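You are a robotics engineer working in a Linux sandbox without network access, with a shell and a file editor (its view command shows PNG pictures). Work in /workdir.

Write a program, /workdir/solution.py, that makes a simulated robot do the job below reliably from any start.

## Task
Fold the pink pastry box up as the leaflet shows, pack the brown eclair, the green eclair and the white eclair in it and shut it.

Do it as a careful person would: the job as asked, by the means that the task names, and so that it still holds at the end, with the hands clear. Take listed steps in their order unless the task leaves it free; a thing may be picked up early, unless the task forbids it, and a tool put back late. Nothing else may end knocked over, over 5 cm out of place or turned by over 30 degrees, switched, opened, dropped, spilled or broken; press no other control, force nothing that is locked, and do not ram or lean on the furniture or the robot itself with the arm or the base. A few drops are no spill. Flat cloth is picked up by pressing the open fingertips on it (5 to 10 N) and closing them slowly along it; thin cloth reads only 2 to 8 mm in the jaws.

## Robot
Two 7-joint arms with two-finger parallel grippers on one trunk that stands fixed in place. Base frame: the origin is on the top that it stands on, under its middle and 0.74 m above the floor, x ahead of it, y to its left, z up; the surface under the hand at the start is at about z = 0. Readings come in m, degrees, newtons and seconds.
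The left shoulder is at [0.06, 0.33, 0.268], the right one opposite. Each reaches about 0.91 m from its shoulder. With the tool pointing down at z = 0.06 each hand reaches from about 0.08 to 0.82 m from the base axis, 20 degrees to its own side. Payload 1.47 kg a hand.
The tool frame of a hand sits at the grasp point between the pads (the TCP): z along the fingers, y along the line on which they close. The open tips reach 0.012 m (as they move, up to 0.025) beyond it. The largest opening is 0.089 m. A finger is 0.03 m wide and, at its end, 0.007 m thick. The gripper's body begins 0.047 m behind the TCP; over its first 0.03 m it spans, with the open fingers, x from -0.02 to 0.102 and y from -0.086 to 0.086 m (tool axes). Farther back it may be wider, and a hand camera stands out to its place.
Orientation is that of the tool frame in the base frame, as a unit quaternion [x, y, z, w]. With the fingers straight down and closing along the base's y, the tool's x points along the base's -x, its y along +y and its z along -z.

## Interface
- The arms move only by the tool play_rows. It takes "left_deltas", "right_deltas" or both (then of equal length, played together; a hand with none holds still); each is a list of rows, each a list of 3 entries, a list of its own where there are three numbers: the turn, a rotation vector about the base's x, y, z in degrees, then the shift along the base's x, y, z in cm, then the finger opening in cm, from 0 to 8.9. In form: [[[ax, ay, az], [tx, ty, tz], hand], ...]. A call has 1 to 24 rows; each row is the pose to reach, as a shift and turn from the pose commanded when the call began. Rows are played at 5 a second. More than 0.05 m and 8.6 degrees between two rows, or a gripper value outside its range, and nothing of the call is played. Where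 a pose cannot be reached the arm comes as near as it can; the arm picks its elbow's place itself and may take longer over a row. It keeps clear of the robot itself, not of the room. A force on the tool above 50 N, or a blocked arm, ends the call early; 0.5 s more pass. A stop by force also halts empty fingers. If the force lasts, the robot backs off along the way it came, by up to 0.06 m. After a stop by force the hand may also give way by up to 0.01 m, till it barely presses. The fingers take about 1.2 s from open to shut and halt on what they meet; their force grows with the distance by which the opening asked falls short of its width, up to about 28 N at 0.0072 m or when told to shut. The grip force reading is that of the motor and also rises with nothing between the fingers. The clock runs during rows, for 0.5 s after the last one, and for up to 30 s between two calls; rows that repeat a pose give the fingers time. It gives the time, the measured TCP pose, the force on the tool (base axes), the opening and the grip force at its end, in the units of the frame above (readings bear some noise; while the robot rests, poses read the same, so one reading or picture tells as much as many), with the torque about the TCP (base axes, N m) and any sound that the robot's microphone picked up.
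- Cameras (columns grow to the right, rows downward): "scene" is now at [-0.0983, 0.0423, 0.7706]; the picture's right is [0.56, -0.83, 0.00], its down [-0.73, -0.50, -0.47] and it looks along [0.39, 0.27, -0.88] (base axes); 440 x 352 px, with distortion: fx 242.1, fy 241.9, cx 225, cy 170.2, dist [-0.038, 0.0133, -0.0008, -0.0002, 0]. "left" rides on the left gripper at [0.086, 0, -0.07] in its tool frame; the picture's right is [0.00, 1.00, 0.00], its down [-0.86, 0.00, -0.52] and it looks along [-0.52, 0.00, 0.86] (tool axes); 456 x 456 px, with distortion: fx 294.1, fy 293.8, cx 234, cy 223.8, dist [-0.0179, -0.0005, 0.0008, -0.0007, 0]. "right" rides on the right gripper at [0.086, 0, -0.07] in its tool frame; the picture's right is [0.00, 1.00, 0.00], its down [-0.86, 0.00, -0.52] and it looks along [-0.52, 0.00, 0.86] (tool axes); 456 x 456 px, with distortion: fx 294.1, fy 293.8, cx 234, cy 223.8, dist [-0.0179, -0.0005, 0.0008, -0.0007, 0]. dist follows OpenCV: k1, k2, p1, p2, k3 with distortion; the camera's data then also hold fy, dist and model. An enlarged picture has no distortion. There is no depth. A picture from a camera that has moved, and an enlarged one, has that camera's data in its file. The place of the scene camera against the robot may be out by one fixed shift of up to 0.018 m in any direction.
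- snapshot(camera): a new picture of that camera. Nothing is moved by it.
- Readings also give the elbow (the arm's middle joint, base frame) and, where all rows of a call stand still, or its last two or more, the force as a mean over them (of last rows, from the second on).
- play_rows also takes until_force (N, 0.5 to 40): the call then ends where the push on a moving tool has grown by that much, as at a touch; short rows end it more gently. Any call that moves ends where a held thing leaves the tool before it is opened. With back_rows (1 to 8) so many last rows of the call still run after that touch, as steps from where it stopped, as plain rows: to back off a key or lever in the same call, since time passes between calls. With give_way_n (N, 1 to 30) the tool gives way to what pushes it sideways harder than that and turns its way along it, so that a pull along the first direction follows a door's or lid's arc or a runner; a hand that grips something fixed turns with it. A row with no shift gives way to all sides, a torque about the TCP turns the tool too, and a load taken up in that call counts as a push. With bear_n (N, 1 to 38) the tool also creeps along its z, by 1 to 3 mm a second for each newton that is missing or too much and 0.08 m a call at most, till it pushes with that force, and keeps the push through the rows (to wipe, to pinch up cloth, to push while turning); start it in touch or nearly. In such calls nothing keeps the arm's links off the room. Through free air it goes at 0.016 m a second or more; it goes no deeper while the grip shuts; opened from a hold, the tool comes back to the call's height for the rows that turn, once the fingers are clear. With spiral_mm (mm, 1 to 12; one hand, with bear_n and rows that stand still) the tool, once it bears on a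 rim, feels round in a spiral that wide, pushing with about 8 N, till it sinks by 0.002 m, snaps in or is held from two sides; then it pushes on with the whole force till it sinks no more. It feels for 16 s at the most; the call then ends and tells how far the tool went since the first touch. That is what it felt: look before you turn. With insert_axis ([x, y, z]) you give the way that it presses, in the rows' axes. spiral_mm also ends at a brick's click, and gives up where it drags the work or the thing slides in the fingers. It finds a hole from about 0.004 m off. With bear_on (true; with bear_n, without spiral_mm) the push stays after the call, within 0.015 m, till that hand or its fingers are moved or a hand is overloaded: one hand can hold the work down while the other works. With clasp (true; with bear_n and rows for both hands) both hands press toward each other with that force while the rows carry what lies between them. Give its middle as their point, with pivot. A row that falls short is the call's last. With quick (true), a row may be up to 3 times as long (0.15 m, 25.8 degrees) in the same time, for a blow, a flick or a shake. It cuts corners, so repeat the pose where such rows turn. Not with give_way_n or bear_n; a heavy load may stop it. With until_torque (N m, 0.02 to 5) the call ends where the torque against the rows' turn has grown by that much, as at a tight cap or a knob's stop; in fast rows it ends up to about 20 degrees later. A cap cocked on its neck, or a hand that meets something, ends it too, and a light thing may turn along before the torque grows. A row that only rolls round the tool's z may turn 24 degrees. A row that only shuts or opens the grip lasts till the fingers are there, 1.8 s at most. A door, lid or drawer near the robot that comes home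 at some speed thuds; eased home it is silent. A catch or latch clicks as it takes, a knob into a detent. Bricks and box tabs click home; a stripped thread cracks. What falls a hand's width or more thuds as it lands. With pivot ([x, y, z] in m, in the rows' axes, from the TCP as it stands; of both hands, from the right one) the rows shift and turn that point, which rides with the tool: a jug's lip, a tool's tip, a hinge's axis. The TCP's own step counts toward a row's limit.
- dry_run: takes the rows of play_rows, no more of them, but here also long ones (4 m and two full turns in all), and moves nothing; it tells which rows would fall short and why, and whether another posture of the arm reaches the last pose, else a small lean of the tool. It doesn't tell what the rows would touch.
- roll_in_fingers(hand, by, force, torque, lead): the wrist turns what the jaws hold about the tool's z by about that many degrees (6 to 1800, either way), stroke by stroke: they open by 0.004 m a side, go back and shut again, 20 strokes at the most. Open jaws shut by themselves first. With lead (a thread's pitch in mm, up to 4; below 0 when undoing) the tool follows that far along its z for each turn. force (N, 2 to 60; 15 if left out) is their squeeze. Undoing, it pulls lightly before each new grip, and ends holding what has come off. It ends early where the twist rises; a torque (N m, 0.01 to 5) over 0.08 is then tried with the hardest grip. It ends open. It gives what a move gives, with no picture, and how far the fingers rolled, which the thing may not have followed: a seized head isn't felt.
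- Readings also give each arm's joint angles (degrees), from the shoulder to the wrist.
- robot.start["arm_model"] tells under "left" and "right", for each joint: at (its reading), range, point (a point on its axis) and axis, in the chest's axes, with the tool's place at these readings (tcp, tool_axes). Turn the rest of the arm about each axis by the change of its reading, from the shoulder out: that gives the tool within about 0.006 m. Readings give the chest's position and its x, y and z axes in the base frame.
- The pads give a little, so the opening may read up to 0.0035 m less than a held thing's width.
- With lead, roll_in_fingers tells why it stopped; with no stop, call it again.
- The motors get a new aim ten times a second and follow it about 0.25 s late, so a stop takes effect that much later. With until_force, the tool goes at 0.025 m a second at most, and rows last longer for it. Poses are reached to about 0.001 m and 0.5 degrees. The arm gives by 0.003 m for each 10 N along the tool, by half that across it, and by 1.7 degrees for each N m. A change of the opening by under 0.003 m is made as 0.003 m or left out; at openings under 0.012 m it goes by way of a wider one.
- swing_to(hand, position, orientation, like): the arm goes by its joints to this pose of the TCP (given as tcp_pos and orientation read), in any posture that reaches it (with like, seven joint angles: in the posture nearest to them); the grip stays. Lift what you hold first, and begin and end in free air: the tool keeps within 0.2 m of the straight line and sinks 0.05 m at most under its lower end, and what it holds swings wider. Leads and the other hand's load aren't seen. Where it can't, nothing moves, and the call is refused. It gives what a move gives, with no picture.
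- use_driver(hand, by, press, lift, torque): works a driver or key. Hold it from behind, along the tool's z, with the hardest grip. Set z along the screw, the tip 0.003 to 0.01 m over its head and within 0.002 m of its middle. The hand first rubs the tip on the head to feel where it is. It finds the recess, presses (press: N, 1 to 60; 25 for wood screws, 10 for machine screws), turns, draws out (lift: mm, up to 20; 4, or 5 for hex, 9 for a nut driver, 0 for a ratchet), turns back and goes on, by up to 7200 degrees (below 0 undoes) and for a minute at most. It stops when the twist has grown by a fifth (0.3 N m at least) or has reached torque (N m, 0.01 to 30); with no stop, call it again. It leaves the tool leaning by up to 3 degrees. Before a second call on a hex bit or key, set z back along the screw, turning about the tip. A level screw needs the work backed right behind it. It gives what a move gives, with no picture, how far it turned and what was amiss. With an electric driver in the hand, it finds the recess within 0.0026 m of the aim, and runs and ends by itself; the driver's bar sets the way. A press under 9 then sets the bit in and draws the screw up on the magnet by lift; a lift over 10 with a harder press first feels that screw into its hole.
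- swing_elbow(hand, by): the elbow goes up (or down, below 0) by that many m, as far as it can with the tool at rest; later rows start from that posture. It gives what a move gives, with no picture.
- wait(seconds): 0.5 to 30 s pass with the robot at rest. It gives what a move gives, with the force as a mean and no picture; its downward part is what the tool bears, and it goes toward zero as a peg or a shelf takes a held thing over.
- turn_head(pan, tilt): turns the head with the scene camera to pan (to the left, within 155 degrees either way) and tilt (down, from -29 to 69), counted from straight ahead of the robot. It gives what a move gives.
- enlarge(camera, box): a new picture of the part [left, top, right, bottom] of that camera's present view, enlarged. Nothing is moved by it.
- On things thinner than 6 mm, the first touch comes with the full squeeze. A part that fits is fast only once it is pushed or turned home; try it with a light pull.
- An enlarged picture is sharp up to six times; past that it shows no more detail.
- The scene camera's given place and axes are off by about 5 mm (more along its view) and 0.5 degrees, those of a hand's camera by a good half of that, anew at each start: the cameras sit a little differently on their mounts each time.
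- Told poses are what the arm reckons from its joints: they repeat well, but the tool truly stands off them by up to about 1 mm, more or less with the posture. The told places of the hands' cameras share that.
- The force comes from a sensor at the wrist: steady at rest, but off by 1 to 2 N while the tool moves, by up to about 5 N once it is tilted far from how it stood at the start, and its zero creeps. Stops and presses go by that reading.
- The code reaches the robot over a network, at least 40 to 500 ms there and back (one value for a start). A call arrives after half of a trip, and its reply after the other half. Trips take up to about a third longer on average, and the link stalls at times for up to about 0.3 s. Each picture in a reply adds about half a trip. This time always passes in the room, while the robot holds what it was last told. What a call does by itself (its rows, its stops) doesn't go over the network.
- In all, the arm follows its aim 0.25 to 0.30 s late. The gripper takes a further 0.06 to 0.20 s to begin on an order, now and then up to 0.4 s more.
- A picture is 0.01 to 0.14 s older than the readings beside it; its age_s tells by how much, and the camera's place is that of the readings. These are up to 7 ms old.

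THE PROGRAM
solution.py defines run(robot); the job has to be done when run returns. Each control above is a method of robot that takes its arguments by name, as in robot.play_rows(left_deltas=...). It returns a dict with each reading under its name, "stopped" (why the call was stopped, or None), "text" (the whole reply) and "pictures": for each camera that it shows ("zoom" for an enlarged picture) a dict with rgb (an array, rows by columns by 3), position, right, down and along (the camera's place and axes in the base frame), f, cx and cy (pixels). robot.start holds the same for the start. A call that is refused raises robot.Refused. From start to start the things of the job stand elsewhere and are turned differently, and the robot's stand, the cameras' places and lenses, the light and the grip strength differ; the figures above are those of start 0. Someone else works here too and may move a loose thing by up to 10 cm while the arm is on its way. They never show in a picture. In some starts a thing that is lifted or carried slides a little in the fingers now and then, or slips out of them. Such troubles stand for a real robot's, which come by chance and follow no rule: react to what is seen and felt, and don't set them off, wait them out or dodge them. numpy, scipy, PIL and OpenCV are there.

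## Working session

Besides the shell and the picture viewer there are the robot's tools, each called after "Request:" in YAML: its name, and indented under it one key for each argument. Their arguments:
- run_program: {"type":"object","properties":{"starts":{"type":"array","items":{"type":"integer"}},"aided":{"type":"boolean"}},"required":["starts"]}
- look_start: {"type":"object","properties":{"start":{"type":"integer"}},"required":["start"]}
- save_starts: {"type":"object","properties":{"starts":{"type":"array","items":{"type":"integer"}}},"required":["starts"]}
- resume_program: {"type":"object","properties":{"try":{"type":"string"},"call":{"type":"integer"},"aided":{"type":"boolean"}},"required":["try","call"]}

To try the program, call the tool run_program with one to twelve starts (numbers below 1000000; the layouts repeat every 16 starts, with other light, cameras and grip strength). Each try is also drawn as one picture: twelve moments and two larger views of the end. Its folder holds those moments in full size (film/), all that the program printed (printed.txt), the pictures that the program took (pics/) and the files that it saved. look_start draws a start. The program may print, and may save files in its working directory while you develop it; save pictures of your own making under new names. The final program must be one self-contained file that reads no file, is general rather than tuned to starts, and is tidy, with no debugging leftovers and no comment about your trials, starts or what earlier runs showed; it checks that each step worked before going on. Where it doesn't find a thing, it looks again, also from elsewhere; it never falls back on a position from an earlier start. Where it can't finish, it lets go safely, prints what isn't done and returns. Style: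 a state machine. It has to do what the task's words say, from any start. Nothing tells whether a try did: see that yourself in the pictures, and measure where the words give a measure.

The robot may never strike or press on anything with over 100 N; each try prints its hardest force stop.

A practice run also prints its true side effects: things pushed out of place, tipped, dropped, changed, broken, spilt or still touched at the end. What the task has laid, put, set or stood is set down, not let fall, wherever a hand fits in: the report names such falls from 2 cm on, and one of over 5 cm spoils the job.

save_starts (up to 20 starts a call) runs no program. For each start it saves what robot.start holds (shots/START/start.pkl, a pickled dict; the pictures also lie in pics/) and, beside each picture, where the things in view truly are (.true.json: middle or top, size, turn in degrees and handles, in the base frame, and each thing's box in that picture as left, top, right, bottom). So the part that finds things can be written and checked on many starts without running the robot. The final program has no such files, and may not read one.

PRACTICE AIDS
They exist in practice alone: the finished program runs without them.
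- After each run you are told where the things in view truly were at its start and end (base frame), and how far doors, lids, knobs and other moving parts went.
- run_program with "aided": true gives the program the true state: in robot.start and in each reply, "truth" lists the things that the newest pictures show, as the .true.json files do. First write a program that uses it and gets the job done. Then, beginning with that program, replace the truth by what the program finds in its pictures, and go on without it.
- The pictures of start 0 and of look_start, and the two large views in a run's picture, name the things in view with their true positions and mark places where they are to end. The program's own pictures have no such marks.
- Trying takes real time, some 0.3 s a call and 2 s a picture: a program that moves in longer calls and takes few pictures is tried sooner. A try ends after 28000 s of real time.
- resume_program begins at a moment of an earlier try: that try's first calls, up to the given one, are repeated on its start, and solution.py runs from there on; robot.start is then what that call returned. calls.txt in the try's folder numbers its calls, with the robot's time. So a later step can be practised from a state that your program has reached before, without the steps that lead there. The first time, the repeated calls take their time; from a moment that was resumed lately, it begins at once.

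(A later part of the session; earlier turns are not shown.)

```bash
cd /workdir && cat src/j_job.py; cat lk.py; cat dev/k.py; cat res.py; cat build.sh
```

```text
# ---------------------------------------------------------------- the state machine

State = enum.Enum("State", "SURVEY FIND_TRAY CLEAR CALIBRATE PLAN SHIFT FOLD PICK CARRY FIND_ECLAIR "
                           "RESTORE RECOVER RETIRE DONE")

WORK_PLACE = np.array([0.25, 0, 0])
COMFORT = 3.8      # a team that costs more has little room
PATIENCE = 7       # setbacks at one step


class Job:
    """One method for each state; each gives the next state."""

    RESUME = {State.SHIFT: State.PLAN, State.FOLD: State.PLAN,
              State.PICK: State.FIND_ECLAIR, State.CARRY: State.FIND_ECLAIR}
    GIVE_UP = {State.RESTORE: State.RETIRE, State.RETIRE: State.DONE}

    def __init__(self, robot):
        self.rig, self.world = Rig(robot), World()
        self.eyes = Eyes(self.rig, self.world)
        self.groups = folding_steps() + packing_steps() + [[Closing()]]
        self.onward = []            # the poses that the box has yet to be brought through
        self.leaflet_home = None    # set while the leaflet stands aside
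        self.unchecked = {}         # the folds of a step that was begun
        self.shifts = self.setbacks = 0

    def run(self):
        state = State.SURVEY
        while state is not State.DONE:
            try:
                state = getattr(self, state.name.lower())()
            except Trouble as trouble:
                state = self.after_trouble(state, trouble)
        undone = list(dict.fromkeys(step.title for group in self.groups for step in group))
        undone += ["putting the leaflet back"] * bool(self.leaflet_home)
        print("Not done: " + ", ".join(undone) if undone else "The box is folded, packed and shut.")

    def after_trouble(self, state, trouble):
        print(f"{state.name}: {trouble}")
        self.setbacks += 0.4 if isinstance(trouble, Refusal) else 1
        if state is not State.RECOVER:
            self.resume = self.RESUME.get(state, state)
        if self.setbacks > PATIENCE:
            self.resume, self.setbacks = self.GIVE_UP.get(self.resume, State.RESTORE), 0
        return self.resume if State.DONE is self.resume or State.RECOVER is state else State.RECOVER

    def survey(self):
        rig = self.rig
        for hand in HANDS:
            rig.swing(hand, np.append(rig.joints(hand)[0], resting(rig, hand)[0].joints[0, 1:]))
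        for hand in HANDS:
            now, rest = rig.joints(hand), resting(rig, hand)[0].joints[0]
            for joints in np.linspace(now, rest, int(abs(now[0]) / 45) + 2)[1:]:
                rig.swing(hand, joints)
        self.overview = self.eyes.survey()
        return State.FIND_TRAY

    def find_tray(self):
        """Looks where the overview shows an eclair, then at what it left hidden."""
        world = self.world
        cues = [place.origin for place in pastry_places(self.overview, world, 0.008)[:2]]
        hidden = table_poses(world, 0.04, [0])
        hidden = hidden[(world.table_margin(hidden) > 0.05) & ~np.any([view.sees(hidden) for view in self.overview], 0)]
        for _ in range(8):
            if world.eclairs:
                cues = [np.mean([place.origin for place in world.eclairs.values()], 0)]
            elif len(hidden) and not cues:
                cues = [hidden[(length(hidden[:, None] - hidden) < 0.13).sum(1).argmax()]]
            if cues:
                hidden = hidden[length(hidden - cues[0]) > 0.13]
                self.eyes.eclairs(self.eyes.hand_view(cues.pop(0), 0.28))
            if len(world.eclairs) == 3 and world.tray is not NOWHERE:
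                return State.CLEAR
        raise Trouble("the eclairs are not to be seen")

    def move_leaflet(self, goals):
        """Slides the leaflet to one of the first goals that a hand can take it to; tells whether there was one."""
        rig, world = self.rig, self.world
        plans = itertools.islice((plan for plan in leaflet_teams(rig, world, goals) if plan[1]), 12)
        _, team, goal = min(plans, key=lambda plan: max(plan[0], COMFORT), default=[None] * 3)
        if team:
            take_places(rig, world, team)
            if self.eyes.leaflet() > 0.02:
                raise Refusal("the leaflet has been moved")
            self.leaflet_home = self.leaflet_home or world.leaflet
            slide_leaflet(rig, world, team[0].hand, team[0].way, goal)
            self.eyes.leaflet()
        return bool(team)

    def clear(self):
        """Slides the leaflet aside if it stands where the hands will work."""
        world = self.world
        if world.leaflet_distance(WORK_PLACE) < 0.16:
            goals = table_poses(world, 0.025, [world.leaflet.yaw])
            room = length(placed(LEAFLET_RIM, goals) - WORK_PLACE).min(1)
            order = np.argsort(0.1 * length(goals - world.leaflet.pose) - np.minimum(room, 0.36))
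            self.move_leaflet(goals[order][room[order] > 0.12])
        return State.CALIBRATE

    def calibrate(self):
        self.eyes.calibrate()
        return State.PLAN

    def blocks_leaflet(self, box, angles):
        then = copy.copy(self.world)
        then.box, then.angles = box, angles
        return self.leaflet_home and all(leaflet_track(then, goal) is None for goal in around(self.leaflet_home)[:4])

    def rate(self, step, box, angles):
        """A step's cost and best team. Nothing is done at the table's edge, nor the box shut in the leaflet's way."""
        in_the_way = isinstance(step, Closing) and self.blocks_leaflet(box, {**angles, **step.result})
        if in_the_way or self.world.table_margin(box.origin) < 0.04:
            return np.inf, None
        return step.best(self.rig, self.world, box, angles)

    def plan(self):
        world = self.world
        self.groups = [group for group in self.groups if group]
        if not self.groups:
            return State.RESTORE
        plans = [(*self.rate(step, world.box, world.angles), step) for step in self.groups[0]]
        cost, self.team, self.step = min(plans, key=cost_of)
        if cost > COMFORT + 2.5 * self.shifts:
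            return State.SHIFT
        return State.PICK if isinstance(self.step, Packing) else State.FOLD

    def worth(self, box):
        """How well a place serves the coming steps, up to the first that it does not; in front is better."""
        angles, total = dict(self.world.angles), 6 * min(box.origin[0] - 0.1, 0)
        for group in self.groups:
            costs = []
            for step in group:
                costs.append(self.rate(step, box, angles)[0])
                if costs[-1] < np.inf:
                    angles.update(step.result)
                    total += 1 / (1 + (costs[-1] / COMFORT) ** 2)
            if max(costs) > COMFORT:
                break
        return total

    def best_track(self, mover):
        """The poses that lead to the best of the places that serve the next step; none if the box is best left."""
        rig, world = self.rig, self.world
        found = [[world.box.pose]] * bool(self.team)
        for count, track in enumerate(box_tracks(rig, world, mover)):
            serves = any(self.rate(step, Place(*track[-1]), world.angles)[1] for step in self.groups[0])
            if serves and mover.team(rig, world, *track[-2:]):
                found.append(track)
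            if len(found) > 16 or (found and count > 700):
                break
        if not found or self.shifts > 2 * PATIENCE:
            raise Trouble("no place on the table serves for the next step")
        return max(found, key=lambda track: self.worth(Place(*track[-1])) - 0.1 * len(track))[1:]

    def shift(self):
        """Brings the box a leg nearer to a place where the hands have room for the next steps."""
        rig, world = self.rig, self.world
        self.shifts += 1
        mover = Carrying() if max(world.angles["left side"], world.angles["right side"]) > 48 else Dragging()
        poses, self.onward = self.onward, []
        if not (poses and mover.team(rig, world, world.box.pose, poses[0])):
            poses = self.best_track(mover)
        team = poses and mover.team(rig, world, world.box.pose, poses[0])
        if team:
            take_places(rig, world, team)
            self.eyes.confirm_box()
            mover.do(rig, world.box, team[0].hand, team[0].way)
            world.box = Place(*poses[0])
            self.eyes.box()
            self.onward = poses[1:]
        return State.PLAN

    def tick_off(self):
        done = self.step.is_done(self.world)
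        if done:
            self.groups[0].remove(self.step)
            self.shifts = self.setbacks = 0
            self.onward = []
            if self.step.locks:
                self.world.locked = self.step.result
                self.world.angles.update(self.step.result)
        return done

    def check_fold(self):
        """Looks at what a step has done to the box, and tells whether it has worked."""
        self.eyes.box(self.unchecked, self.step.witnesses)
        self.unchecked = {}
        return self.tick_off()

    def fold(self):
        rig, world, step = self.rig, self.world, self.step
        take_places(rig, world, self.team[:2])
        self.eyes.confirm_box()
        self.unchecked = step.result
        step.run(rig, world, self.team)
        if not self.check_fold():
            raise Trouble(step.title + " has not worked")
        return State.PLAN

    def pick(self):
        rig, world, packing = self.rig, self.world, self.step
        hand, expected = self.team[0].hand, world.eclairs[packing.colour]
        self.cues = [expected.origin]
        take_places(rig, world, self.team)
        self.eyes.confirm_box()
        if packing.colour not in self.eyes.eclairs(self.eyes.view(hand)):
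            raise Trouble(f"the {packing.colour} eclair is not where it was")
        eclair = world.eclairs[packing.colour]
        if length(eclair.origin - expected.origin) > 0.012 or abs(wrap(eclair.yaw - expected.yaw, 180)) > 10:
            raise Refusal(f"the {packing.colour} eclair has been moved")
        self.way = packing.adjusted(world.box, self.team[0].way, eclair)
        self.cues += list(world.box.to_base(self.way.points[::-5]))
        packing.pick(rig, world.box, hand, self.way)
        return State.CARRY

    def carry(self):
        """Brings the eclair to the box, makes sure that the box is still there, and stows it."""
        rig, world, packing, hand, way = self.rig, self.world, self.step, self.team[0].hand, self.way
        packing.carry(rig, world.box, hand, way, slice(1, 2))
        packing.carry(rig, world.box, hand, way, slice(1, way.rise + 1))
        self.eyes.confirm_box()
        packing.carry(rig, world.box, hand, way, slice(way.rise, -1))
        packing.stow(rig, world.box, hand, way)
        rig.shift(hand, 0.04 * Z, gap=0.089, rows=3)
        return State.FIND_ECLAIR

    def find_eclair(self):
        """Finds the eclair whose turn it is, and ticks it off if it lies in its slot."""
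        colour, hand = self.step.colour, self.team[0].hand
        cues = [self.rig.pose(hand)[0], *self.cues, *(self.cues[0] + CORNERS * 0.08)]
        views = itertools.chain([self.eyes.view(hand)], (self.eyes.hand_view(cue, 0.26) for cue in cues))
        if not any(colour in self.eyes.eclairs(view) for view in views):
            raise Trouble(f"the {colour} eclair is not to be seen")
        self.tick_off()
        return State.PLAN

    def restore(self):
        """Puts the leaflet back where it stood."""
        if self.leaflet_home:
            self.eyes.leaflet()
            if not self.move_leaflet(around(self.leaflet_home)):
                raise Trouble("the leaflet's way back is blocked")
            if length(self.world.leaflet.origin - self.leaflet_home.origin) > 0.04:
                raise Trouble("the leaflet is not back in its place")
            self.leaflet_home = None
        return State.RETIRE

    def recover(self):
        """Lets go of whatever is held, lifts the hands and looks again."""
        rig, world = self.rig, self.world
        for choice in world.team:
            world.shunned[choice.hand].append(choice.joints[0])
        if rig.carrying:
            self.step.put_back()
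        for hand in HANDS:
            withdraw(rig, hand)
        if self.unchecked:
            self.check_fold()
        elif self.resume is not State.SURVEY and world.box is not NOWHERE:
            self.eyes.box()
        return self.resume

    def retire(self):
        take_places(self.rig, self.world, [resting(self.rig, hand)[0] for hand in HANDS])
        return State.DONE


def run(robot):
    Job(robot).run()
import sys,pickle,time,glob;sys.path.insert(0,'/workdir')
from fake import lib,draw
L=lib('/tmp/lib.py');globals().update({k:v for k,v in L.__dict__.items() if not k.startswith('__')})
np.set_printoptions(precision=3,suppress=True,linewidth=200,legacy='1.25')
def mkworld(s):
    w=World()
    for k,v in s['places'].items(): setattr(w,k,Place(*v))
    w.angles=dict(s['angles']);w.locked=s.get('locked',{});w.eclairs={k:Place(*v) for k,v in s['eclairs'].items()};return w
def rgb(p): return cv2.imdecode(p['rgb'],1)
def V(p,off): return View(p['camera'],dict(p,rgb=rgb(p)),[Postures(h,p['joints'][h]).spheres(p['gap'][h])[0] for h in HANDS],off[CAMERAS.index(p['camera'])])
def looks(r): return pickle.load(open(glob.glob(f'/workdir/runs/{r}/looks.pkl')[0],'rb'))
def short(n): return ''.join(w[0] for w in n.split())
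def show(ims,name,cols=3,h=300):
    ims=[cv2.resize(i,(int(i.shape[1]*h/max(i.shape[:2])),int(i.shape[0]*h/max(i.shape[:2]))),interpolation=cv2.INTER_AREA) for i in ims]
    o=np.zeros((h*((len(ims)-1)//cols+1),h*cols,3),np.uint8)
    for k,i in enumerate(ims): o[k//cols*h:k//cols*h+i.shape[0],k%cols*h:k%cols*h+i.shape[1]]=i
    cv2.imwrite(f'/workdir/view/{name}.png',o[...,::-1])
def trace(r): return pickle.load(open(glob.glob(f'/workdir/runs/{r}/trace.pkl')[0],'rb'))
def states(r): return pickle.load(open(glob.glob(f'/workdir/runs/{r}/states.pkl')[0],'rb'))
def tr(r,a,b,box=None):
    box=box or mkworld([s for n,s in states(r) if s['call']<=a][-1]).box
    for n,name,k,x in trace(r):
        if a<=n<=b and name=='play_rows':
            for h in HANDS:
                if h+'_deltas' in k: print(n,h[0],len(k[h+'_deltas']),(box.to_local(x[h+'_tcp_pos'])*1e3).round(1),'F',(np.array(x[h+'_force'])@box.axes).round(),round(x[h+'_finger_gap']*1e3),(x['stopped'] or '')[:18])
def near(h,q,oq=None,gap=0):
    s=Postures(h,np.array(q,float)).spheres(gap)[0];out=[]
    def m(name,ia,B,RB,ib=None):
        ia=np.nonzero(ia)[0];d=length(s[ia][:,None]-B)-RADIUS[ia][:,None]-RB;i,j=np.unravel_index(d.argmin(),d.shape);out.append(f'{name} {d.min()*1e3:.0f} (s{ia[i]}/L{LINK[ia[i]]}-{j if ib is None else np.nonzero(ib)[0][j]})')
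    for a in range(0,5): b=LINK==a;m(f'L{a}',LINK>=max(a+3,4),s[b],RADIUS[b],b)
    m('post',LINK>0,POST,POST_RADIUS)
    if oq is not None: m('other',LINK>0,Postures(OTHER[h],np.array(oq,float)).spheres(0)[0],RADIUS)
    return ', '.join(out)
def boxlooks(*runs):
    for r in runs:
        for i,l in enumerate(x for x in looks(r) if 'box' in x['kind']):
            off=l['before']['offsets'].copy();yield f'{r[:3]}{r[9:]}.{i}',l,mkworld(l['before']).box_state(),mkworld(l.get('true') or l['after']).box_state(),off,[V(p,off) for p in l['pics']]
NM=[short(n) for n in PANELS]
def overlay(p,v,st):
    im=rgb(p).copy();sh=Shape(st)
    for i,pn in enumerate(PANELS.values()): cv2.polylines(im,[np.int32(v.project(sh.at(np.full(len(pn.outline),i),pn.outline)).clip(-9999,9999))],True,(0,255,0),1)
    return np.uint8(im*np.where(v.uncovered()[...,None],1,[.6,.6,1]))
def dots(p,v,st,reach=.0025):
    im=np.uint8(rgb(p)*np.where(v.uncovered()[...,None],1,[.6,.6,1]));sh=Shape(st)
    for i,pn in enumerate(PANELS.values()): cv2.polylines(im,[np.int32(v.project(sh.at(np.full(len(pn.outline),i),pn.outline)).clip(-9999,9999))],True,(255,255,0),1)
    for g in Edges(v,sh,reach).goal: cv2.circle(im,tuple(np.int32(g).tolist()),2,(0,255,0),-1)
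    return im
def eyes(l,off):
    w=mkworld(l['before']);e=Eyes(None,w);e.offsets=off;e.calibration=off.copy();e.known=l['before']['known'];return e
def job(s):
    from fake import Fake
    j=Job(Fake(L,0));j.world=w=mkworld(s);j.rig.reading=dict(j.rig.reading)
    for h in HANDS: j.rig.reading[h+'_joint angles']=[15,0,0,110,0,70,0.]
    j.groups=[[x for x in g if x.title in k] for g,k in zip(j.groups[len(j.groups)-len(s['groups']):],s['groups'])];j.leaflet_home=None if s['home'] is None else Place(*s['home']);return j,w
def swings(*runs):
  for r in runs:
    last=None
    for n,name,k,x in trace(r):
      if name in('swing_to','refused') and last and 'like' in k:
        h=k['hand'];q=np.array(k['like']);got=np.array(x[h+'_joint angles'])
        e=length(Postures(h,q).spheres(0)-Postures(h,got).spheres(0))[0,LINK>2].max()
        yield dict(r=r,n=n,h=h,a=np.array(last[h+'_joint angles']),q=q,got=got,refused=name=='refused',bad=name=='refused' or e>.025,o=np.array(x[OTHER[h]+'_joint angles']),last=last,x=x)
      if 'left_tcp_pos' in x: last=x
def ang(r,a,b,names='ls rs lfe rfe lbe rbe fw wt iw'):
    for l in looks(r):
        if a<=l['before']['call']<=b and l.get('true'):
            t=l['true'];print(l['before']['call'],l['kind'][:4],((l['after']['places']['box']-t['places']['box'])*[1e3,1e3,1]).round(1),(t['places']['box']*[1e3,1e3,1]).round(1),*[f"{short(n)}{v:.0f}" for n,v in t['angles'].items() if short(n) in names.split()])
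def pics(r,a,b): return [rgb(p) for l in looks(r) for p in l['pics'] if a<=p['call']<=b]
TERMS='leaflet tray wall opillar post table own wrist'.split()
def why(w,hand,pts,tools,gap=.05):
    """for each start posture: how far it gets, and what stops it"""
    q,_=solve_postures(hand,pts[:1],tools[:1]);alive=np.ones(len(q),bool);out=[]
    for k in range(len(pts)):
        good=np.ones(len(q),bool)
        if k: q,good=follow(hand,q,np.repeat(pts[k:k+1],len(q),0),np.repeat(tools[k:k+1],len(q),0))
        if not len(q): return 'no ik'
        a=Postures(hand,q);g=np.array(w.room_gaps(hand,a.spheres(gap)));J=a.jacobian()*np.array([1,1,1,.25,.25,.25])[:,None];ag=np.sqrt(np.abs(np.linalg.eigvalsh(J@transposed(J))[:,0]))
        bad={**{n:x<=LEAST_GAP for n,x in zip(TERMS,g)},'ik':~good,'agil':ag<=.025,**{f'j{i+1}':np.minimum(q-JOINT_LOW,JOINT_HIGH-q)[:,i]<=8 for i in range(7)}}
        new=alive&~np.any(list(bad.values()),0)
        if not new.any(): return f'k{k}/{len(pts)} n{alive.sum()} '+' '.join(f'{n}{(b&alive).sum()}' for n,b in bad.items() if (b&alive).sum()>.3*alive.sum())+f' best{g.min(0)[alive].max()*1e3:.0f}'
        alive=new
    return f'ok{alive.sum()}'
def plan_view(w,boxes=(),leaflets=(),size=330):
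    im=np.full((size,size,3),255,np.uint8)
    def px(p): p=np.asarray(p);return np.int32(np.stack([(.75-p[...,1]),(.95-p[...,0])],-1)*size/1.5)
    def poly(p,c): cv2.polylines(im,[px(p)],True,c,1)
    poly(w.table.to_base(CORNERS*TABLE),(0,0,0));poly(w.tray.to_base(CORNERS*TRAY),(0,150,0))
    for l in (w.leaflet,*leaflets): poly(l.to_base(CORNERS*LEAFLET),(0,0,255))
    for c in ((0,0),(.06,.33),(.06,-.33)): cv2.circle(im,px(c).tolist(),int(.06*size/1.5),(90,90,90),-1)
    for i,b in enumerate(boxes):
        poly(b.to_base(PANELS['floor'].outline),(255,120,160));poly(b.to_base([0*Y,.25*Y]),(255,0,0));cv2.putText(im,str(i),px(b.origin).tolist(),0,.4,(0,0,0))
    return im
def route(r):
    o=[];B=[]
    for n,s in states(r):
        w=mkworld(s)
        if n in('fold','pick','shift') and (not B or length(w.box.origin-B[-1].origin)>.02 or abs(w.box.yaw-B[-1].yaw)>8): B.append(w.box);o.append(f"{len(B)-1}:{short([g for g in s['groups'] if g][0][0])[2:]}")
    print(r,*o);return plan_view(w,B,[Place(*states(r)[2][1]['places']['leaflet'])],400)


# ---- dev harness: logging and data collection
import time, pickle, sys, traceback
LOG=open('log.txt','w');T0=time.time();LOOKS=[];TRACE=[];NCALL=[0];TH={};CUR=[]
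np.set_printoptions(precision=3,suppress=True,linewidth=200,legacy='1.25')
def log(*a): print(*a,file=LOG); LOG.flush()
def short(n): return ''.join(w[0] for w in n.split())
def P(p): return '(%d %d %.1f)'%(round(p.pose[0]*1e3),round(p.pose[1]*1e3),wrap(p.yaw))
class Spy:
    def __init__(s,r): s.r=r;s.start=r.start;s.Refused=r.Refused
    def __getattr__(s,n):
        def f(**k):
            NCALL[0]+=1
            try: r=getattr(s.r,n)(**k)
            except s.Refused:
                NCALL[0]-=1
                TRACE.append((NCALL[0],'refused',k,{a:b for a,b in JOB.rig.reading.items() if 'joint' in a}))
                raise
            TRACE.append((NCALL[0],n,k,{a:b for a,b in r.items() if a not in('pictures','truth')}))
            if r.get('heard'): log('  heard',r['heard'])
            if n in('snapshot','enlarge') and r.get('pictures'):
                p=dict(next(iter(r['pictures'].values())));p['rgb']=cv2.imencode('.png',np.asarray(p['rgb'],np.uint8))[1]
                p.update(camera=k['camera'],joints={h:JOB.rig.joints(h) for h in HANDS},gap=dict(JOB.rig.gap),truth=r.get('truth'),call=NCALL[0]);CUR.append(p)
                for t in r.get('truth',[]): TH[t['name']]=t
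            return r
        return f
def true_box(angles):
    A,B=[],[];angles=dict(angles)
    for n in PANELS:
        if 'pink pastry box '+n in TH: angles[n]=TH['pink pastry box '+n]['now']
    fr=panel_frames(angles)
    for n,p in PANELS.items():
        t=TH.get('pink pastry box '+n)
        if t and (p.parent=='floor' or 'pink pastry box '+p.parent in TH):
            ax,sh=fr[p.parent]; pv=p.pivot.copy()
            if 'ear' in n: pv[0]=np.sign(pv[0])*.1025
            A.append((ax@pv+sh)[:2]);B.append(t['pivot'][:2])
    b=TH.get('pink pastry box')
    if b: A.append([0,0]);B.append(b['centre'][:2])
    if len(A)<3: return Place(*b['centre'][:2],b['yaw']) if b else None,angles
    A=np.array(A)@[1,1j];B=np.array(B)@[1,1j]
    w=((B-B.mean())*(A-A.mean()).conj()).sum();w/=abs(w);o=B.mean()-w*A.mean()
    return Place(o.real,o.imag,np.degrees(np.angle(w))),angles
def snap_state(j):
    w=j.world
    return dict(call=NCALL[0],places={k:getattr(w,k).pose for k in('box','leaflet','tray','table')},angles=dict(w.angles),eclairs={k:v.pose for k,v in w.eclairs.items()},
      offsets=j.eyes.offsets.copy(),known=j.eyes.known.copy(),groups=[[s.title for s in g] for g in j.groups],locked=w.locked,home=j.leaflet_home and j.leaflet_home.pose)
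SEEN={};STATES=[]
def wrap_eyes(name):
    f=getattr(Eyes,name)
    def g(self,*a):
        w=self.world;before=snap_state(JOB);old=w.box;true=None
        if name!='eclairs': CUR.clear()
        TH.clear()
        try:
            r=f(self,*a)
            if 'box' in name:
                r=length(w.box.origin-old.origin)
                e=''
                if TH:
                    b,an=true_box(w.angles)
                    if b:
                        b=Place(*b.pose[:2],old.yaw+wrap(b.yaw-old.yaw));true=snap_state(JOB);true['places']['box']=b.pose;true['angles']=an;d=w.box.pose-b.pose
                        e=(P(Place(*d)) if (np.abs(d)>[.0025,.0025,1]).any() else '')+' '.join(f'{short(n)}{w.angles[n]-v:+.0f}' for n,v in an.items() if abs(w.angles[n]-v)>(30 if n in FRONT[1:] else 7));e=e and 'ERR'+e
                    if len(CUR)>4: e+=f' v{len(CUR)}'
                ch={n:v for n,v in w.angles.items() if abs(v-SEEN.get(n,0))>5};SEEN.update(ch)
                if ch or r>.008 or e: log('  box',P(w.box)*bool(r>.008),*[f'{short(n)}={v:.0f}' for n,v in ch.items()],e)
            elif name=='eclairs': log('  ecl',''.join(k[0] for k in r),*[P(Place(*w.box.to_local(v.origin)[:2],wrap(v.yaw-w.box.yaw,180))) for k,v in w.eclairs.items() if k in r and length(v.origin-w.box.origin)<.1])
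            elif name=='leaflet': log('  lf',P(w.leaflet),*([round(length(w.leaflet.origin[:2]-TH['leaflet']['centre'][:2])*1e3)] if 'leaflet' in TH else []))
            elif name=='survey': log('  ',P(w.box),P(w.leaflet),P(w.table))
            return r
        finally: LOOKS.append(dict(kind=name,args=[copy.copy(x) for x in a] if 'box' in name else None,before=before,after=snap_state(JOB),pics=list(CUR),true=true));CUR.clear()
    setattr(Eyes,name,g)
def wrap_state(s):
    n=s.name.lower();f=getattr(Job,n)
    def g(self):
        STATES.append((n,snap_state(self)))
        x=''
        if n=='fold': x=short(self.step.title)[2:]+f' {sum(c.cost for c in self.team):.0f}'
        if n!='plan': log(s.name,f"#{NCALL[0]} t{self.rig.reading['time_s']:.0f}",x)
        return f(self) if sum(x[0]!='plan' for x in STATES)<=MAX_STATES else State.DONE
    setattr(Job,n,g)
_at=Job.after_trouble
def at(self,state,e):
    log('TROUBLE',str(e)[:110],*[f.name+':'+str(f.lineno) for f in traceback.extract_tb(e.__traceback__) if f.name not in('g','run','play','call')])
    import io,contextlib
    with contextlib.redirect_stdout(io.StringIO()): r=_at(self,state,e)
    return r if self.setbacks<=MAX_SETBACKS else State.DONE
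Job.after_trouble=at
_tr=travel
def travel(rig,world,goals,*a):
    if a: log('  astray')
    try: _tr(rig,world,goals,*a)
    except Trouble as e:
        if 'no free' in str(e): pickle.dump((snap_state(JOB),{h:rig.joints(h) for h in HANDS},dict(rig.gap),goals),open(f'route{NCALL[0]}.pkl','wb'))
        raise
MAX_SETBACKS=3;MAX_STATES=999;RESUME=None
def run(robot):
    global JOB,MAX_STATES
    for n in('box','confirm_box','eclairs','leaflet','survey','calibrate'): wrap_eyes(n)
    for s in list(State)[:-1]: wrap_state(s)
    JOB=j=Job(Spy(robot));w=j.world
    try:
        if RESUME:
            _,MAX_STATES,(n,s)=min(RESUME,key=lambda r:length(np.array(r[0])-(robot.start['left_joint angles']+robot.start['right_joint angles'])));NCALL[0]=s['call']
            for k,v in s['places'].items(): setattr(w,k,Place(*v))
            w.angles=s['angles'];w.locked=s.get('locked',{});w.eclairs={k:Place(*v) for k,v in s['eclairs'].items()};j.eyes.offsets[:]=s['offsets'];j.eyes.known=s['known'];SEEN.update(w.angles)
            j.groups=[[x for x in g if x.title in k] for g,k in zip(j.groups[len(j.groups)-len(s['groups']):],s['groups'])];j.leaflet_home=None if s['home'] is None else Place(*s['home']);j.eyes.calibration=s['offsets'].copy()
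            j.survey=lambda:(j.eyes.head_view(0),State[n.upper()])[1]
        j.run()
    except Exception: log(traceback.format_exc()[-900:])
    finally:
        log('END',f"t{j.rig.reading['time_s']:.0f} real {time.time()-T0:.0f} left",sum(map(len,j.groups)));pickle.dump(LOOKS,open('looks.pkl','wb'));pickle.dump(STATES,open('states.pkl','wb'));pickle.dump(TRACE,open('trace.pkl','wb'))
"""res.py RUN:CALL[:max_states] ... : build solution.py resuming from the states that began at these calls"""
import sys,pickle,subprocess,numpy as np
R=[]
for a in sys.argv[1:]:
    r,c,m=(a.split(':')+[999])[:3];S=pickle.load(open(f'runs/{r}/states.pkl','rb'));n,s=[x for x in S if x[1]['call']==int(c)][0]
    q=[x['left_joint angles']+x['right_joint angles'] for k,_,_,x in pickle.load(open(f'runs/{r}/trace.pkl','rb')) if k<=int(c) and 'left_joint angles' in x][-1]
    R.append((q,int(m),('plan' if n in('fold','shift','pick') else n,s)))
subprocess.run(['./build.sh','k'])
open('solution.py','a').write(f"RESUME=pickle.loads({pickle.dumps(R)!r})\n")
#!/bin/bash
cd /workdir; cat src/*.py > /tmp/lib.py; cp /tmp/lib.py solution.py; for f in "$@"; do cat dev/$f.py >> solution.py; done; python3 -m py_compile solution.py
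```

```bash
cd /workdir && ls runs | tail -20; cat runs/070_start44/log.txt | head -30; echo; cat runs/071_start38/log.txt | head -30; ./py <<'E'
tr('070_start44',114,175)
ang('070_start44',0,999)
E
```

```text
068_start17
068_start18
068_start21
068_start24
068_start25
068_start29
068_start30
068_start31
069_start32
069_start35
069_start36
069_start37
069_start38
069_start39
069_start42
069_start43
069_start44
069_start53
070_start44
071_start38
FOLD #114 t212 ls 2
  box  ls=22 
TROUBLE folding the left side has not worked fold:2387
RECOVER #144 t270 
FOLD #147 t270 ls 2
  box  ls=70 
FOLD #171 t315 rbe 1
  box  rs=63 rbe=85 
FOLD #191 t346 lbe 1
  box  ls=63 lbe=86 
SHIFT #208 t372 
END t372 real 430 left 14

FOLD #124 t240 rs 1
  box (274 228 -153.5) rs=72 rfe=-7 
FOLD #150 t287 rbe 1
  box  rbe=88 
FOLD #167 t313 lbe 1
  box  ls=63 lbe=85 rs=66 
FOLD #184 t338 lfe 1
END t338 real 295 left 14
115 l 1 [ 86.6   1.3 105.8] F [-0. -0. -0.] 0 
130 r 5 [34.7 36.3 31.2] F [-0. -1.  0.] 0 
131 r 11 [34.8 36.4 25.7] F [-0. -0.  1.] 0 stopped in row 9 (
132 r 13 [34.4 36.4 23.7] F [ 6. -2. 33.] 0 
133 l 4 [-152.3   47.9   29.4] F [-0.  0. -1.] 0 
134 l 10 [-152.7   47.4   24.5] F [ 0.  0. -0.] 0 stopped in row 7 (
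135 l 1 [-152.7   47.4   24.5] F [-0.  0. -0.] 0 
136 l 17 [-142.2   47.7   25.4] F [-1.  0. -0.] 0 stopped in row 15 
137 l 14 [-149.    47.4   30. ] F [ 0.  0. -1.] 0 
138 l 19 [-58.5  47.6  53.4] F [-0.  0. -1.] 0 
139 l 8 [-117.5   47.8  105.6] F [-0.  0. -1.] 0 
140 r 4 [33.7 36.  39.5] F [-0. -0. -0.] 0 
141 r 5 [ 60.9  -8.4 101.4] F [-0. -1. -0.] 0 
157 r 5 [37.4 36.7 30.7] F [-0. -0. -0.] 0 
158 r 10 [37.7 37.6 25.5] F [-1. -1.  1.] 0 stopped in row 8 (
159 r 13 [37.2 37.2 23.6] F [ 6.  1. 35.] 0 
160 l 4 [-148.8   53.9   29.1] F [-0.  0. -0.] 0 
161 l 10 [-149.2   54.    24.5] F [-0.  0. -0.] 0 stopped in row 7 (
162 l 1 [-149.2   54.    24.5] F [-0.  0. -0.] 0 
163 l 17 [-135.8   54.3   25.2] F [-1.  0. -0.] 0 stopped in row 17 
164 l 14 [-142.8   54.2   29.7] F [ 0.  0. -0.] 0 
165 l 19 [-54.6  51.2  56.4] F [-3.  1.  4.] 0 
166 l 8 [-114.4   52.9  106.2] F [ 0.  0. -1.] 0 
167 r 4 [36.2 37.1 38.5] F [-0. -0. -0.] 0 
168 r 5 [ 62.6  -8.2 101.7] F [-0. -0.  0.] 0 
126 conf [-0.2 -0.7 -0.1] [ 180.  -169.1   30.6] fw0 wt-0 iw-0 ls0 lfe0 lbe0 rs69 rfe-1 rbe-1
141 box [-0.2 -0.9 -0.3] [ 180.5 -166.    29.1] fw0 wt-0 iw-0 ls21 lfe-1 lbe0 rs69 rfe-1 rbe-1
144 box [-0.3 -0.8 -0.3] [ 180.5 -166.    29.1] fw0 wt-0 iw-0 ls21 lfe-1 lbe0 rs69 rfe-1 rbe-1
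153 conf [-0.3 -0.8 -0.2] [ 180.5 -166.1   29. ] fw0 wt-0 iw-0 ls21 lfe-1 lbe0 rs69 rfe-1 rbe-1
168 box [-0.2 -0.5 -0.1] [ 179.3 -167.2   27.5] fw0 wt-0 iw-0 ls70 lfe-1 lbe-1 rs69 rfe-1 rbe-1
178 conf [ 0.1 -0.4 -0.1] [ 179.3 -167.2   27.5] fw0 wt-0 iw-0 ls70 lfe-1 lbe-1 rs69 rfe-1 rbe-1
188 box [ 0.3 -0.4  0. ] [ 178.5 -167.3   27.7] fw-0 wt-0 iw0 ls70 lfe-1 lbe-1 rs61 rfe-1 rbe86
195 conf [ 0.2 -0.5 -0. ] [ 178.4 -167.3   27.7] fw-0 wt-0 iw0 ls70 lfe-1 lbe-1 rs61 rfe-1 rbe86
205 box [-0.1 -0.4  0. ] [ 179.1 -166.7   27.2] fw-0 wt-0 iw0 ls62 lfe-1 lbe85 rs61 rfe-1 rbe86
```

```bash
cd /workdir && cat src/c_rig.py; sed -n '/^def pastry_places/,$p' src/e_see.py; grep -n "ICING" src/*.py
```

```text
TOUCHED = "as much as was asked"
PARTED = "held thing left the tool"


class Rig:
    """The robot's calls in terms of absolute poses; keeps the newest readings."""

    def __init__(self, robot):
        self.robot = robot
        self.reading = robot.start
        self.aim = {hand: self.pose(hand) for hand in HANDS}
        self.gap = {hand: float(np.clip(self.opening(hand), 0, 0.089)) for hand in HANDS}
        self.clicks = 0
        self.carrying = False

    def pose(self, hand):
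        return (np.array(self.reading[hand + "_tcp_pos"]),
                Rotation.from_quat(self.reading[hand + "_orientation"]).as_matrix())

    def joints(self, hand):
        return np.array(self.reading[hand + "_joint angles"], float)

    def force(self, hand):
        return np.array(self.reading.get(hand + "_mean force", self.reading[hand + "_force"]))

    def opening(self, hand):
        return self.reading[hand + "_finger_gap"]

    def spheres(self, hand):
        return Postures(hand, self.joints(hand)).spheres(self.gap[hand])[0]

    def give(self, hand):
        return Postures(hand, self.joints(hand)).give()[0]

    def call(self, name, **arguments):
        """Makes a call; gives the reason if it was stopped."""
        try:
            self.reading = getattr(self.robot, name)(**arguments)
        except self.robot.Refused as refusal:
            self.aim = {hand: self.pose(hand) for hand in HANDS}
            raise Refusal(f"{name} was refused: {refusal}")
        self.clicks += str(self.reading.get("heard")).count("click")
        stopped = self.reading["stopped"] or ""
        if stopped:
            self.aim = {hand: self.pose(hand) for hand in HANDS}
            if TOUCHED not in stopped and (PARTED not in stopped or self.carrying):
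                raise Trouble(stopped)
        return stopped

    def rows(self, hand, track):
        """The rows for a track; their turns go on past half a circle without a jump."""
        (origin, axes), rows, last = self.aim[hand], [], 0
        for point, tool, gap in track:
            twist = Rotation.from_matrix(tool @ axes.T).as_rotvec(degrees=True)
            last = twist - 360 * unit(twist) if length(twist - last) > 200 else twist
            rows.append([last.tolist(), ((point - origin) * 100).tolist(), float(gap * 100)])
        return rows

    def rehearse(self, arms):
        """Asks the robot whether the arms can follow these postures; the first to finish stays."""
        count = max(len(arm.tcp) for arm in arms.values())
        if count > 1:
            steps = np.linspace(1, count - 1, min(count - 1, 24)).round().astype(int)
            rows = {hand + "_deltas": self.rows(hand, [(arm.tcp[k], arm.tool[k], self.gap[hand])
                                                       for k in np.minimum(steps, len(arm.tcp) - 1)])
                    for hand, arm in arms.items()}
            try:
                verdict = self.robot.dry_run(**rows)["text"]
            except self.robot.Refused as refusal:
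                raise Refusal(refusal)
            if "fall short" in verdict:
                raise Refusal(verdict)

    def play(self, tracks, **options):
        """Plays each hand's track of (point, tool, gap) as rows; tells whether a touch ended them."""
        done, count = 0, len(next(iter(tracks.values())))
        while done < count:
            parts = {hand: track[done:done + 24] for hand, track in tracks.items()}
            for hand, part in parts.items():
                options[hand + "_deltas"] = self.rows(hand, part)
                self.aim[hand], self.gap[hand] = part[-1][:2], float(part[-1][2])
            stopped = self.call("play_rows", **options)
            if TOUCHED in stopped:
                return True
            if any(hand + " hand out of reach" in self.reading["text"] for hand in tracks):
                self.aim.update({hand: self.pose(hand) for hand in tracks})
                raise Trouble("a hand fell short")
            row = re.search(r"row (\d+)", stopped)
            done += max(int(row[1]) - 2, 0) if row else 24
        return False

    def through(self, hand, points, tools=None, gap=None, step=0.02, rows=1, **options):
        """Goes along straight lines through the points, `step` m a row at most."""
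        point, old = self.aim[hand]
        points = np.reshape(points, (-1, 3))
        tools = np.broadcast_to(old if tools is None else tools, (len(points), 3, 3))
        gap = self.gap[hand] if gap is None else gap
        track = []
        for goal, tool in zip(points, tools):
            twist = Rotation.from_matrix(tool @ old.T).as_rotvec()
            n = int(max(rows, np.ceil(length(goal - point) / step), np.ceil(np.degrees(length(twist)) / 7)))
            track += [(point + (goal - point) * k / n, Rotation.from_rotvec(twist * k / n).as_matrix() @ old, gap)
                      for k in range(1, n + 1)]
            point, old = goal, tool
        return self.play({hand: track}, **options)

    def shift(self, hand, by, **options):
        return self.through(hand, self.aim[hand][0] + by, **options)

    def grip(self, hand, gap):
        if abs(gap - self.gap[hand]) > 1e-4:
            self.shift(hand, 0 * Z, gap=gap)

    def swing(self, hand, joints):
        """Goes to a posture by the joints; a swing that is refused is tried in halves."""
        start, arm = self.joints(hand), Postures(hand, joints)
        if np.abs(joints - start).max() < 0.3:
            return
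        try:
            self.call("swing_to", hand=hand, position=arm.tcp[0].tolist(), like=[float(q) for q in joints],
                      orientation=Rotation.from_matrix(arm.tool[0]).as_quat().tolist())
        except Refusal:
            if np.abs(joints - start).max() < 6:
                raise
            self.swing(hand, (start + joints) / 2)
            self.swing(hand, joints)
        self.aim[hand] = (arm.tcp[0], arm.tool[0])
        if length(arm.spheres(self.gap[hand])[0] - self.spheres(hand))[LINK > 2].max() > 0.06:
            raise Refusal("an arm came to another posture than planned")
def pastry_places(views, world, cell):
    """Places that may hold an eclair, the likeliest first: pastry is yellower than what is around it."""
    ends = [heading(a) * ECLAIR[0] + Y * np.sign(180 - a) * (ECLAIR[1] - ECLAIR[0]) for a in range(15, 360, 30)]
    rim, outward = rim_points(np.array(ends) + 0.015 * Z, 0.009)
    bare = grid((-0.006, 0, 0.006), (-0.045, -0.042, 0.042, 0.045), [0.02])
    beside = np.vstack([rim + d * outward for d in (0.003, 0.007)])
    template = Template(np.vstack([bare, rim - 0.001 * outward]), beside)
    evidence, spots = [], [np.empty((0, 3))]
    for view in views:
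        shown = view.uncovered(world.leaflet) & (world.table_margin(view.on_level(view.pixels, 0)) > 0.015)
        yellow, span = view.light @ np.float32([0.3, 0.7, -1]), int(0.045 * view.focal[0] / view.position[2])
        baked = np.clip(yellow - ndimage.grey_opening(ndimage.gaussian_filter(yellow, 2), span) - 0.1, 0, 0.6) * shown
        evidence.append((view, baked))
        spots.append(view.on_level(view.pixels[baked > 0.3], 0.015))
    cells = np.unique((np.vstack(spots) / cell).round(), axis=0)
    nearby = np.arange(-round(0.048 / cell), round(0.048 / cell) + 1)
    cells = np.unique((cells[:, None] + grid(nearby, nearby, [0])).reshape(-1, 3), axis=0)
    poses = (cells[:, None] * [cell, cell, 0] + np.outer(range(0, 180, 9), Z)).reshape(-1, 3)
    places = []
    while len(poses) and len(places) < 5:
        place, score = template.find(evidence, poses, (cell, cell, 9))
        if score < 0.05:
            break
        places.append(place)
        spines = place.to_local(placed(np.outer((-0.033, 0, 0.033), Y), poses))
        poses = poses[block_distance(spines, -0.033 * Y, 0.033 * Y).min(1) > 0.027]
    return places


def icing_colour(view, place):
    """None if no eclair shows there. The piped zigzag is light on the brown one and dark on the white one."""
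    light = sample(view.light, view.project(place.to_base(ICING)))
    piping = light[..., 2] - ndimage.median_filter(light[..., 2], (1, 13))
    if view.sees(place.to_base(ICING * (4, 1.6, 0.7))).mean() < 0.88:
        return None
    if np.percentile(light @ (-1, 2, -1), 40) > 0.35:
        return "green"
    if np.percentile(ndimage.maximum_filter1d(np.abs(piping), 13), 25) < 0.13:
        return None
    return "brown" if piping.mean() > 0 else "white"


def find_tray(view, world, point):
    """The tray near a point, by the thin lines of its rim, and how clear they are."""
    grey = view.light.mean(-1)
    lines = np.minimum(ndimage.morphological_gradient(grey, 5), 0.35)
    lines *= view.uncovered(world.leaflet, Shape(world.box_state()))
    rim, outward = rim_points(CORNERS * (TRAY - 0.005) + 0.008 * Z, 0.01)
    template = Template(rim, np.vstack([rim + d * outward for d in (-0.007, 0.007)]))
    shifts = np.arange(-0.1, 0.101, 0.006)
    return template.find([(view, lines)], point + grid(shifts, shifts, range(0, 180, 5)), (0.006, 0.006, 5))


CAMERAS = ("scene", *HANDS)
MOUNT_ERROR = np.repeat([(0.01, 0.005, 0.008), (0.0003, 0.003, 0.005), (0.0003, 0.003, 0.005)], 3)
RIMS = [rim_points(panel.outline, 0.007) for panel in PANELS.values()]
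RIM_POINT, RIM_NORMAL = (np.vstack(part) for part in zip(*RIMS))
RIM_PANEL = np.repeat(np.arange(len(RIMS)), [len(points) for points, _ in RIMS])
RIM_IS_CUT = card_gap(panel_frames({}), (RIM_POINT + 0.001 * RIM_NORMAL)[:, None], 0) > 0
RIM_IS_CUT |= np.abs(RIM_NORMAL).max(1) < 0.9999


class Shape:
    """The box in the base frame for a state: x, y, yaw and the angle of each panel."""

    def __init__(self, state):
        box = Place(*state[:3])
        axes, shifts = zip(*panel_frames(dict(zip(PANELS, state[3:]))).values())
        self.axes, self.shifts = box.axes @ np.array(axes), box.to_base(shifts)

    def at(self, panels, points):
        return apply(self.axes[panels], points) + self.shifts[panels]

    def depth(self, eye, rays):
        """How far each ray goes till it meets card."""
        nearest = np.full(rays.shape[:-1], 9.0)
        for panel, axes, shift in zip(PANELS.values(), self.axes, self.shifts):
            start, way = (eye - shift) @ axes, rays @ axes
            far = (CARD / 2 - start[2]) / way[..., 2]
            hits = start[:2] + way[..., :2] * far[..., None]
            inside = (hits @ panel.sides[:, :2].T + panel.sides[:, 2]).max(-1) < 0.0005
            nearest = np.where(inside & (far > 0), np.minimum(nearest, far), nearest)
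        return nearest


class Edges:
    """Where a picture shows the edges that a shape should have, within `reach` m of them.

    Against the table an edge is the end of the pink; against card it is the bare strip of the cut.
    """

    def __init__(self, view, shape, reach, chosen=slice(None)):
        self.view, eye = view, view.mount()[0]
        panels, points = RIM_PANEL[chosen], RIM_POINT[chosen]
        sight = unit(shape.at(panels, points) - eye)
        outward, up = apply(shape.axes[panels], RIM_NORMAL[chosen]), shape.axes[panels, :, 2]
        along = np.cross(up, outward)
        across = unit(np.cross(along, sight))
        across *= np.where((across * outward).sum(1) > 0, 1, -1)[:, None]
        beside = np.array([shape.at(panels, points) + across * d for d in (0.003, 0.003 + reach / 2, 0.004 + reach)])
        over_card = shape.depth(eye, unit(beside - eye)) < 8
        free = ~over_card.any(0)
        facing = -(sight * outward).sum(1) * RIM_IS_CUT[chosen]
        points = points + np.outer(np.sign((across * up).sum(1)) * np.where(facing > 0, -0.5, 1) * free, Z) * CARD / 2
        corner = shape.at(panels, points)
        far = length(corner - eye)
        strip = (over_card[0] & (facing * CARD > far / view.focal[0])
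                 & (shape.depth(eye, unit(corner + 0.001 * outward - eye)) > far - 0.003))
        shown = (free | strip) & view.sees(beside).all(0) & view.sees(corner - reach * across)
        shown[shown] = self.foremost(*(a[shown] for a in (far, sight, across)))
        shown &= strip | (np.abs((sight * up).sum(1)) > 0.15)
        self.expected = panels[shown]
        points, corner, across, along, free, far = (a[shown] for a in (points, corner, across, along, free, far))
        pixel = far / view.focal[0]
        found, shift = self.search(corner, across, along, free, pixel, reach) if shown.any() else (free, far)
        self.panels, self.points, self.pixel = self.expected[found], points[found], pixel[found]
        self.goal = view.project(corner + across * shift[:, None])[found]
        self.normal = unit((view.project(corner + along * 0.001) - view.project(corner))[found, ::-1] * [1, -1])

    @staticmethod
    def foremost(far, sight, across):
        """Of edges that cover each other in the picture only the nearest counts."""
        apart = (sight - sight[:, None]) * far[:, None]
        covers = (length(apart) < 0.005) & (np.abs((apart * across[:, None]).sum(-1)) < CARD)
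        return ~(covers & (far < far[:, None] - 0.012)).any(1)

    def search(self, corner, across, along, free, pixel, reach):
        spacing = np.maximum(pixel / 2, 0.0005)
        half = int(reach / spacing.min()) + 6
        shifts = np.outer(spacing, np.arange(-half, half + 1))
        line = corner[:, None] + across[:, None] * shifts[..., None]
        pink = np.mean([sample(self.view.pink, self.view.project(line + along[:, None] * d))
                        for d in (-0.002, 0, 0.002)], 0)
        inner, outer, shifts = pink[:, :-10], pink[:, 10:], shifts[:, 5:-5]
        end = (pink[:, 3:-7] - pink[:, 7:-3]) * ((outer < PINK) & (inner - outer > 0.2))
        dip = np.minimum(inner, outer) - (pink[:, 4:-6] + pink[:, 6:-4]) / 2
        sign = np.maximum(np.where(free[:, None], end, dip), 0) * ((inner > PINK) & (np.abs(shifts) < reach))
        best = (sign / (1 + (shifts / reach) ** 2)).argmax(1)
        weight = sign ** 2 * (np.abs(np.arange(sign.shape[1]) - best[:, None]) < 4)
        return sign.max(1) > 0.08, (weight * shifts).sum(1) / (weight.sum(1) + 1e-9)

    def misses(self, shape, offset):
        """In m at the card."""
        seen = self.view.project(shape.at(self.panels, self.points), offset)
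        return ((seen - self.goal) * self.normal).sum(1) * self.pixel


def edge_counts(views, state, reach=0.0025, chosen=slice(None)):
    """For each panel, at how many points its edges are found, and at how many they should be."""
    shape = Shape(state)
    edges = [Edges(view, shape, reach, chosen) for view in views]
    return np.sum([[np.bincount(a, minlength=len(PANELS)) for a in (e.panels, e.expected)] for e in edges], 0)


def edge_score(found, expected):
    return found.sum(-1) - 0.35 * expected.sum(-1)


class Fit:
    """Adjusts a state of the box, and the cameras' offsets in place, to the pictures.

    `spread` tells how far the state may be out; `known` is the information on the offsets.
    """

    def __init__(self, views, state, spread, offsets, known, reaches):
        size = len(state)
        values = start = np.concatenate([state, offsets.ravel()])
        prior = np.diag(np.concatenate([spread ** -2.0, np.zeros(offsets.size)]))
        prior[size:, size:] = known
        nudges = np.concatenate([spread, MOUNT_ERROR]) * 1e-3

        def misses(at, shape):
            mounts = dict(zip(CAMERAS, at[size:].reshape(3, -1)))
            return np.concatenate([e.misses(shape, mounts[e.view.camera]) for e in edges])

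        for reach in reaches:
            shape = Shape(values[:size])
            edges = [Edges(view, shape, reach) for view in views]
            miss, noise = misses(values, shape), np.concatenate([0.0015 + e.pixel for e in edges])
            jac = np.array([misses(at, shape if i >= size else Shape(at[:size])) - miss
                            for i, at in enumerate(values + np.diag(nudges))]).T / nudges
            change = 0 * values
            for _ in range(4):
                weight = 1 / (1 + ((miss + jac @ change) / (reach / 4)) ** 2) / noise ** 2
                information = prior + jac.T * weight @ jac
                change = -np.linalg.solve(information, jac.T @ (weight * miss) + prior @ (values - start))
            values = values + change
            offsets[:] = values[size:].reshape(offsets.shape)
        self.state, self.errors = values[:size], np.linalg.inv(information)
        self.found, self.expected = edge_counts(views, self.state)
        self.agreement = self.found.sum() / max(self.expected.sum(), 1)
        self.score = edge_score(self.found, self.expected)

    def is_plausible(self):
        return self.agreement > 0.6 and self.found.sum() > 30

    def is_certain(self, panels=()):
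        limits = [0.0012, 0.0012, 0.5] + [4 if name in panels else np.inf for name in PANELS]
        return (np.sqrt(np.diag(self.errors))[:len(limits)] < limits).all()
src/e_see.py:6:ICING = grid((-0.004, 0, 0.004), np.linspace(-0.03, 0.03, 60), [0.028]).reshape(3, -1, 3)
src/e_see.py:214:    light = sample(view.light, view.project(place.to_base(ICING)))
src/e_see.py:216:    if view.sees(place.to_base(ICING * (4, 1.6, 0.7))).mean() < 0.88:
```

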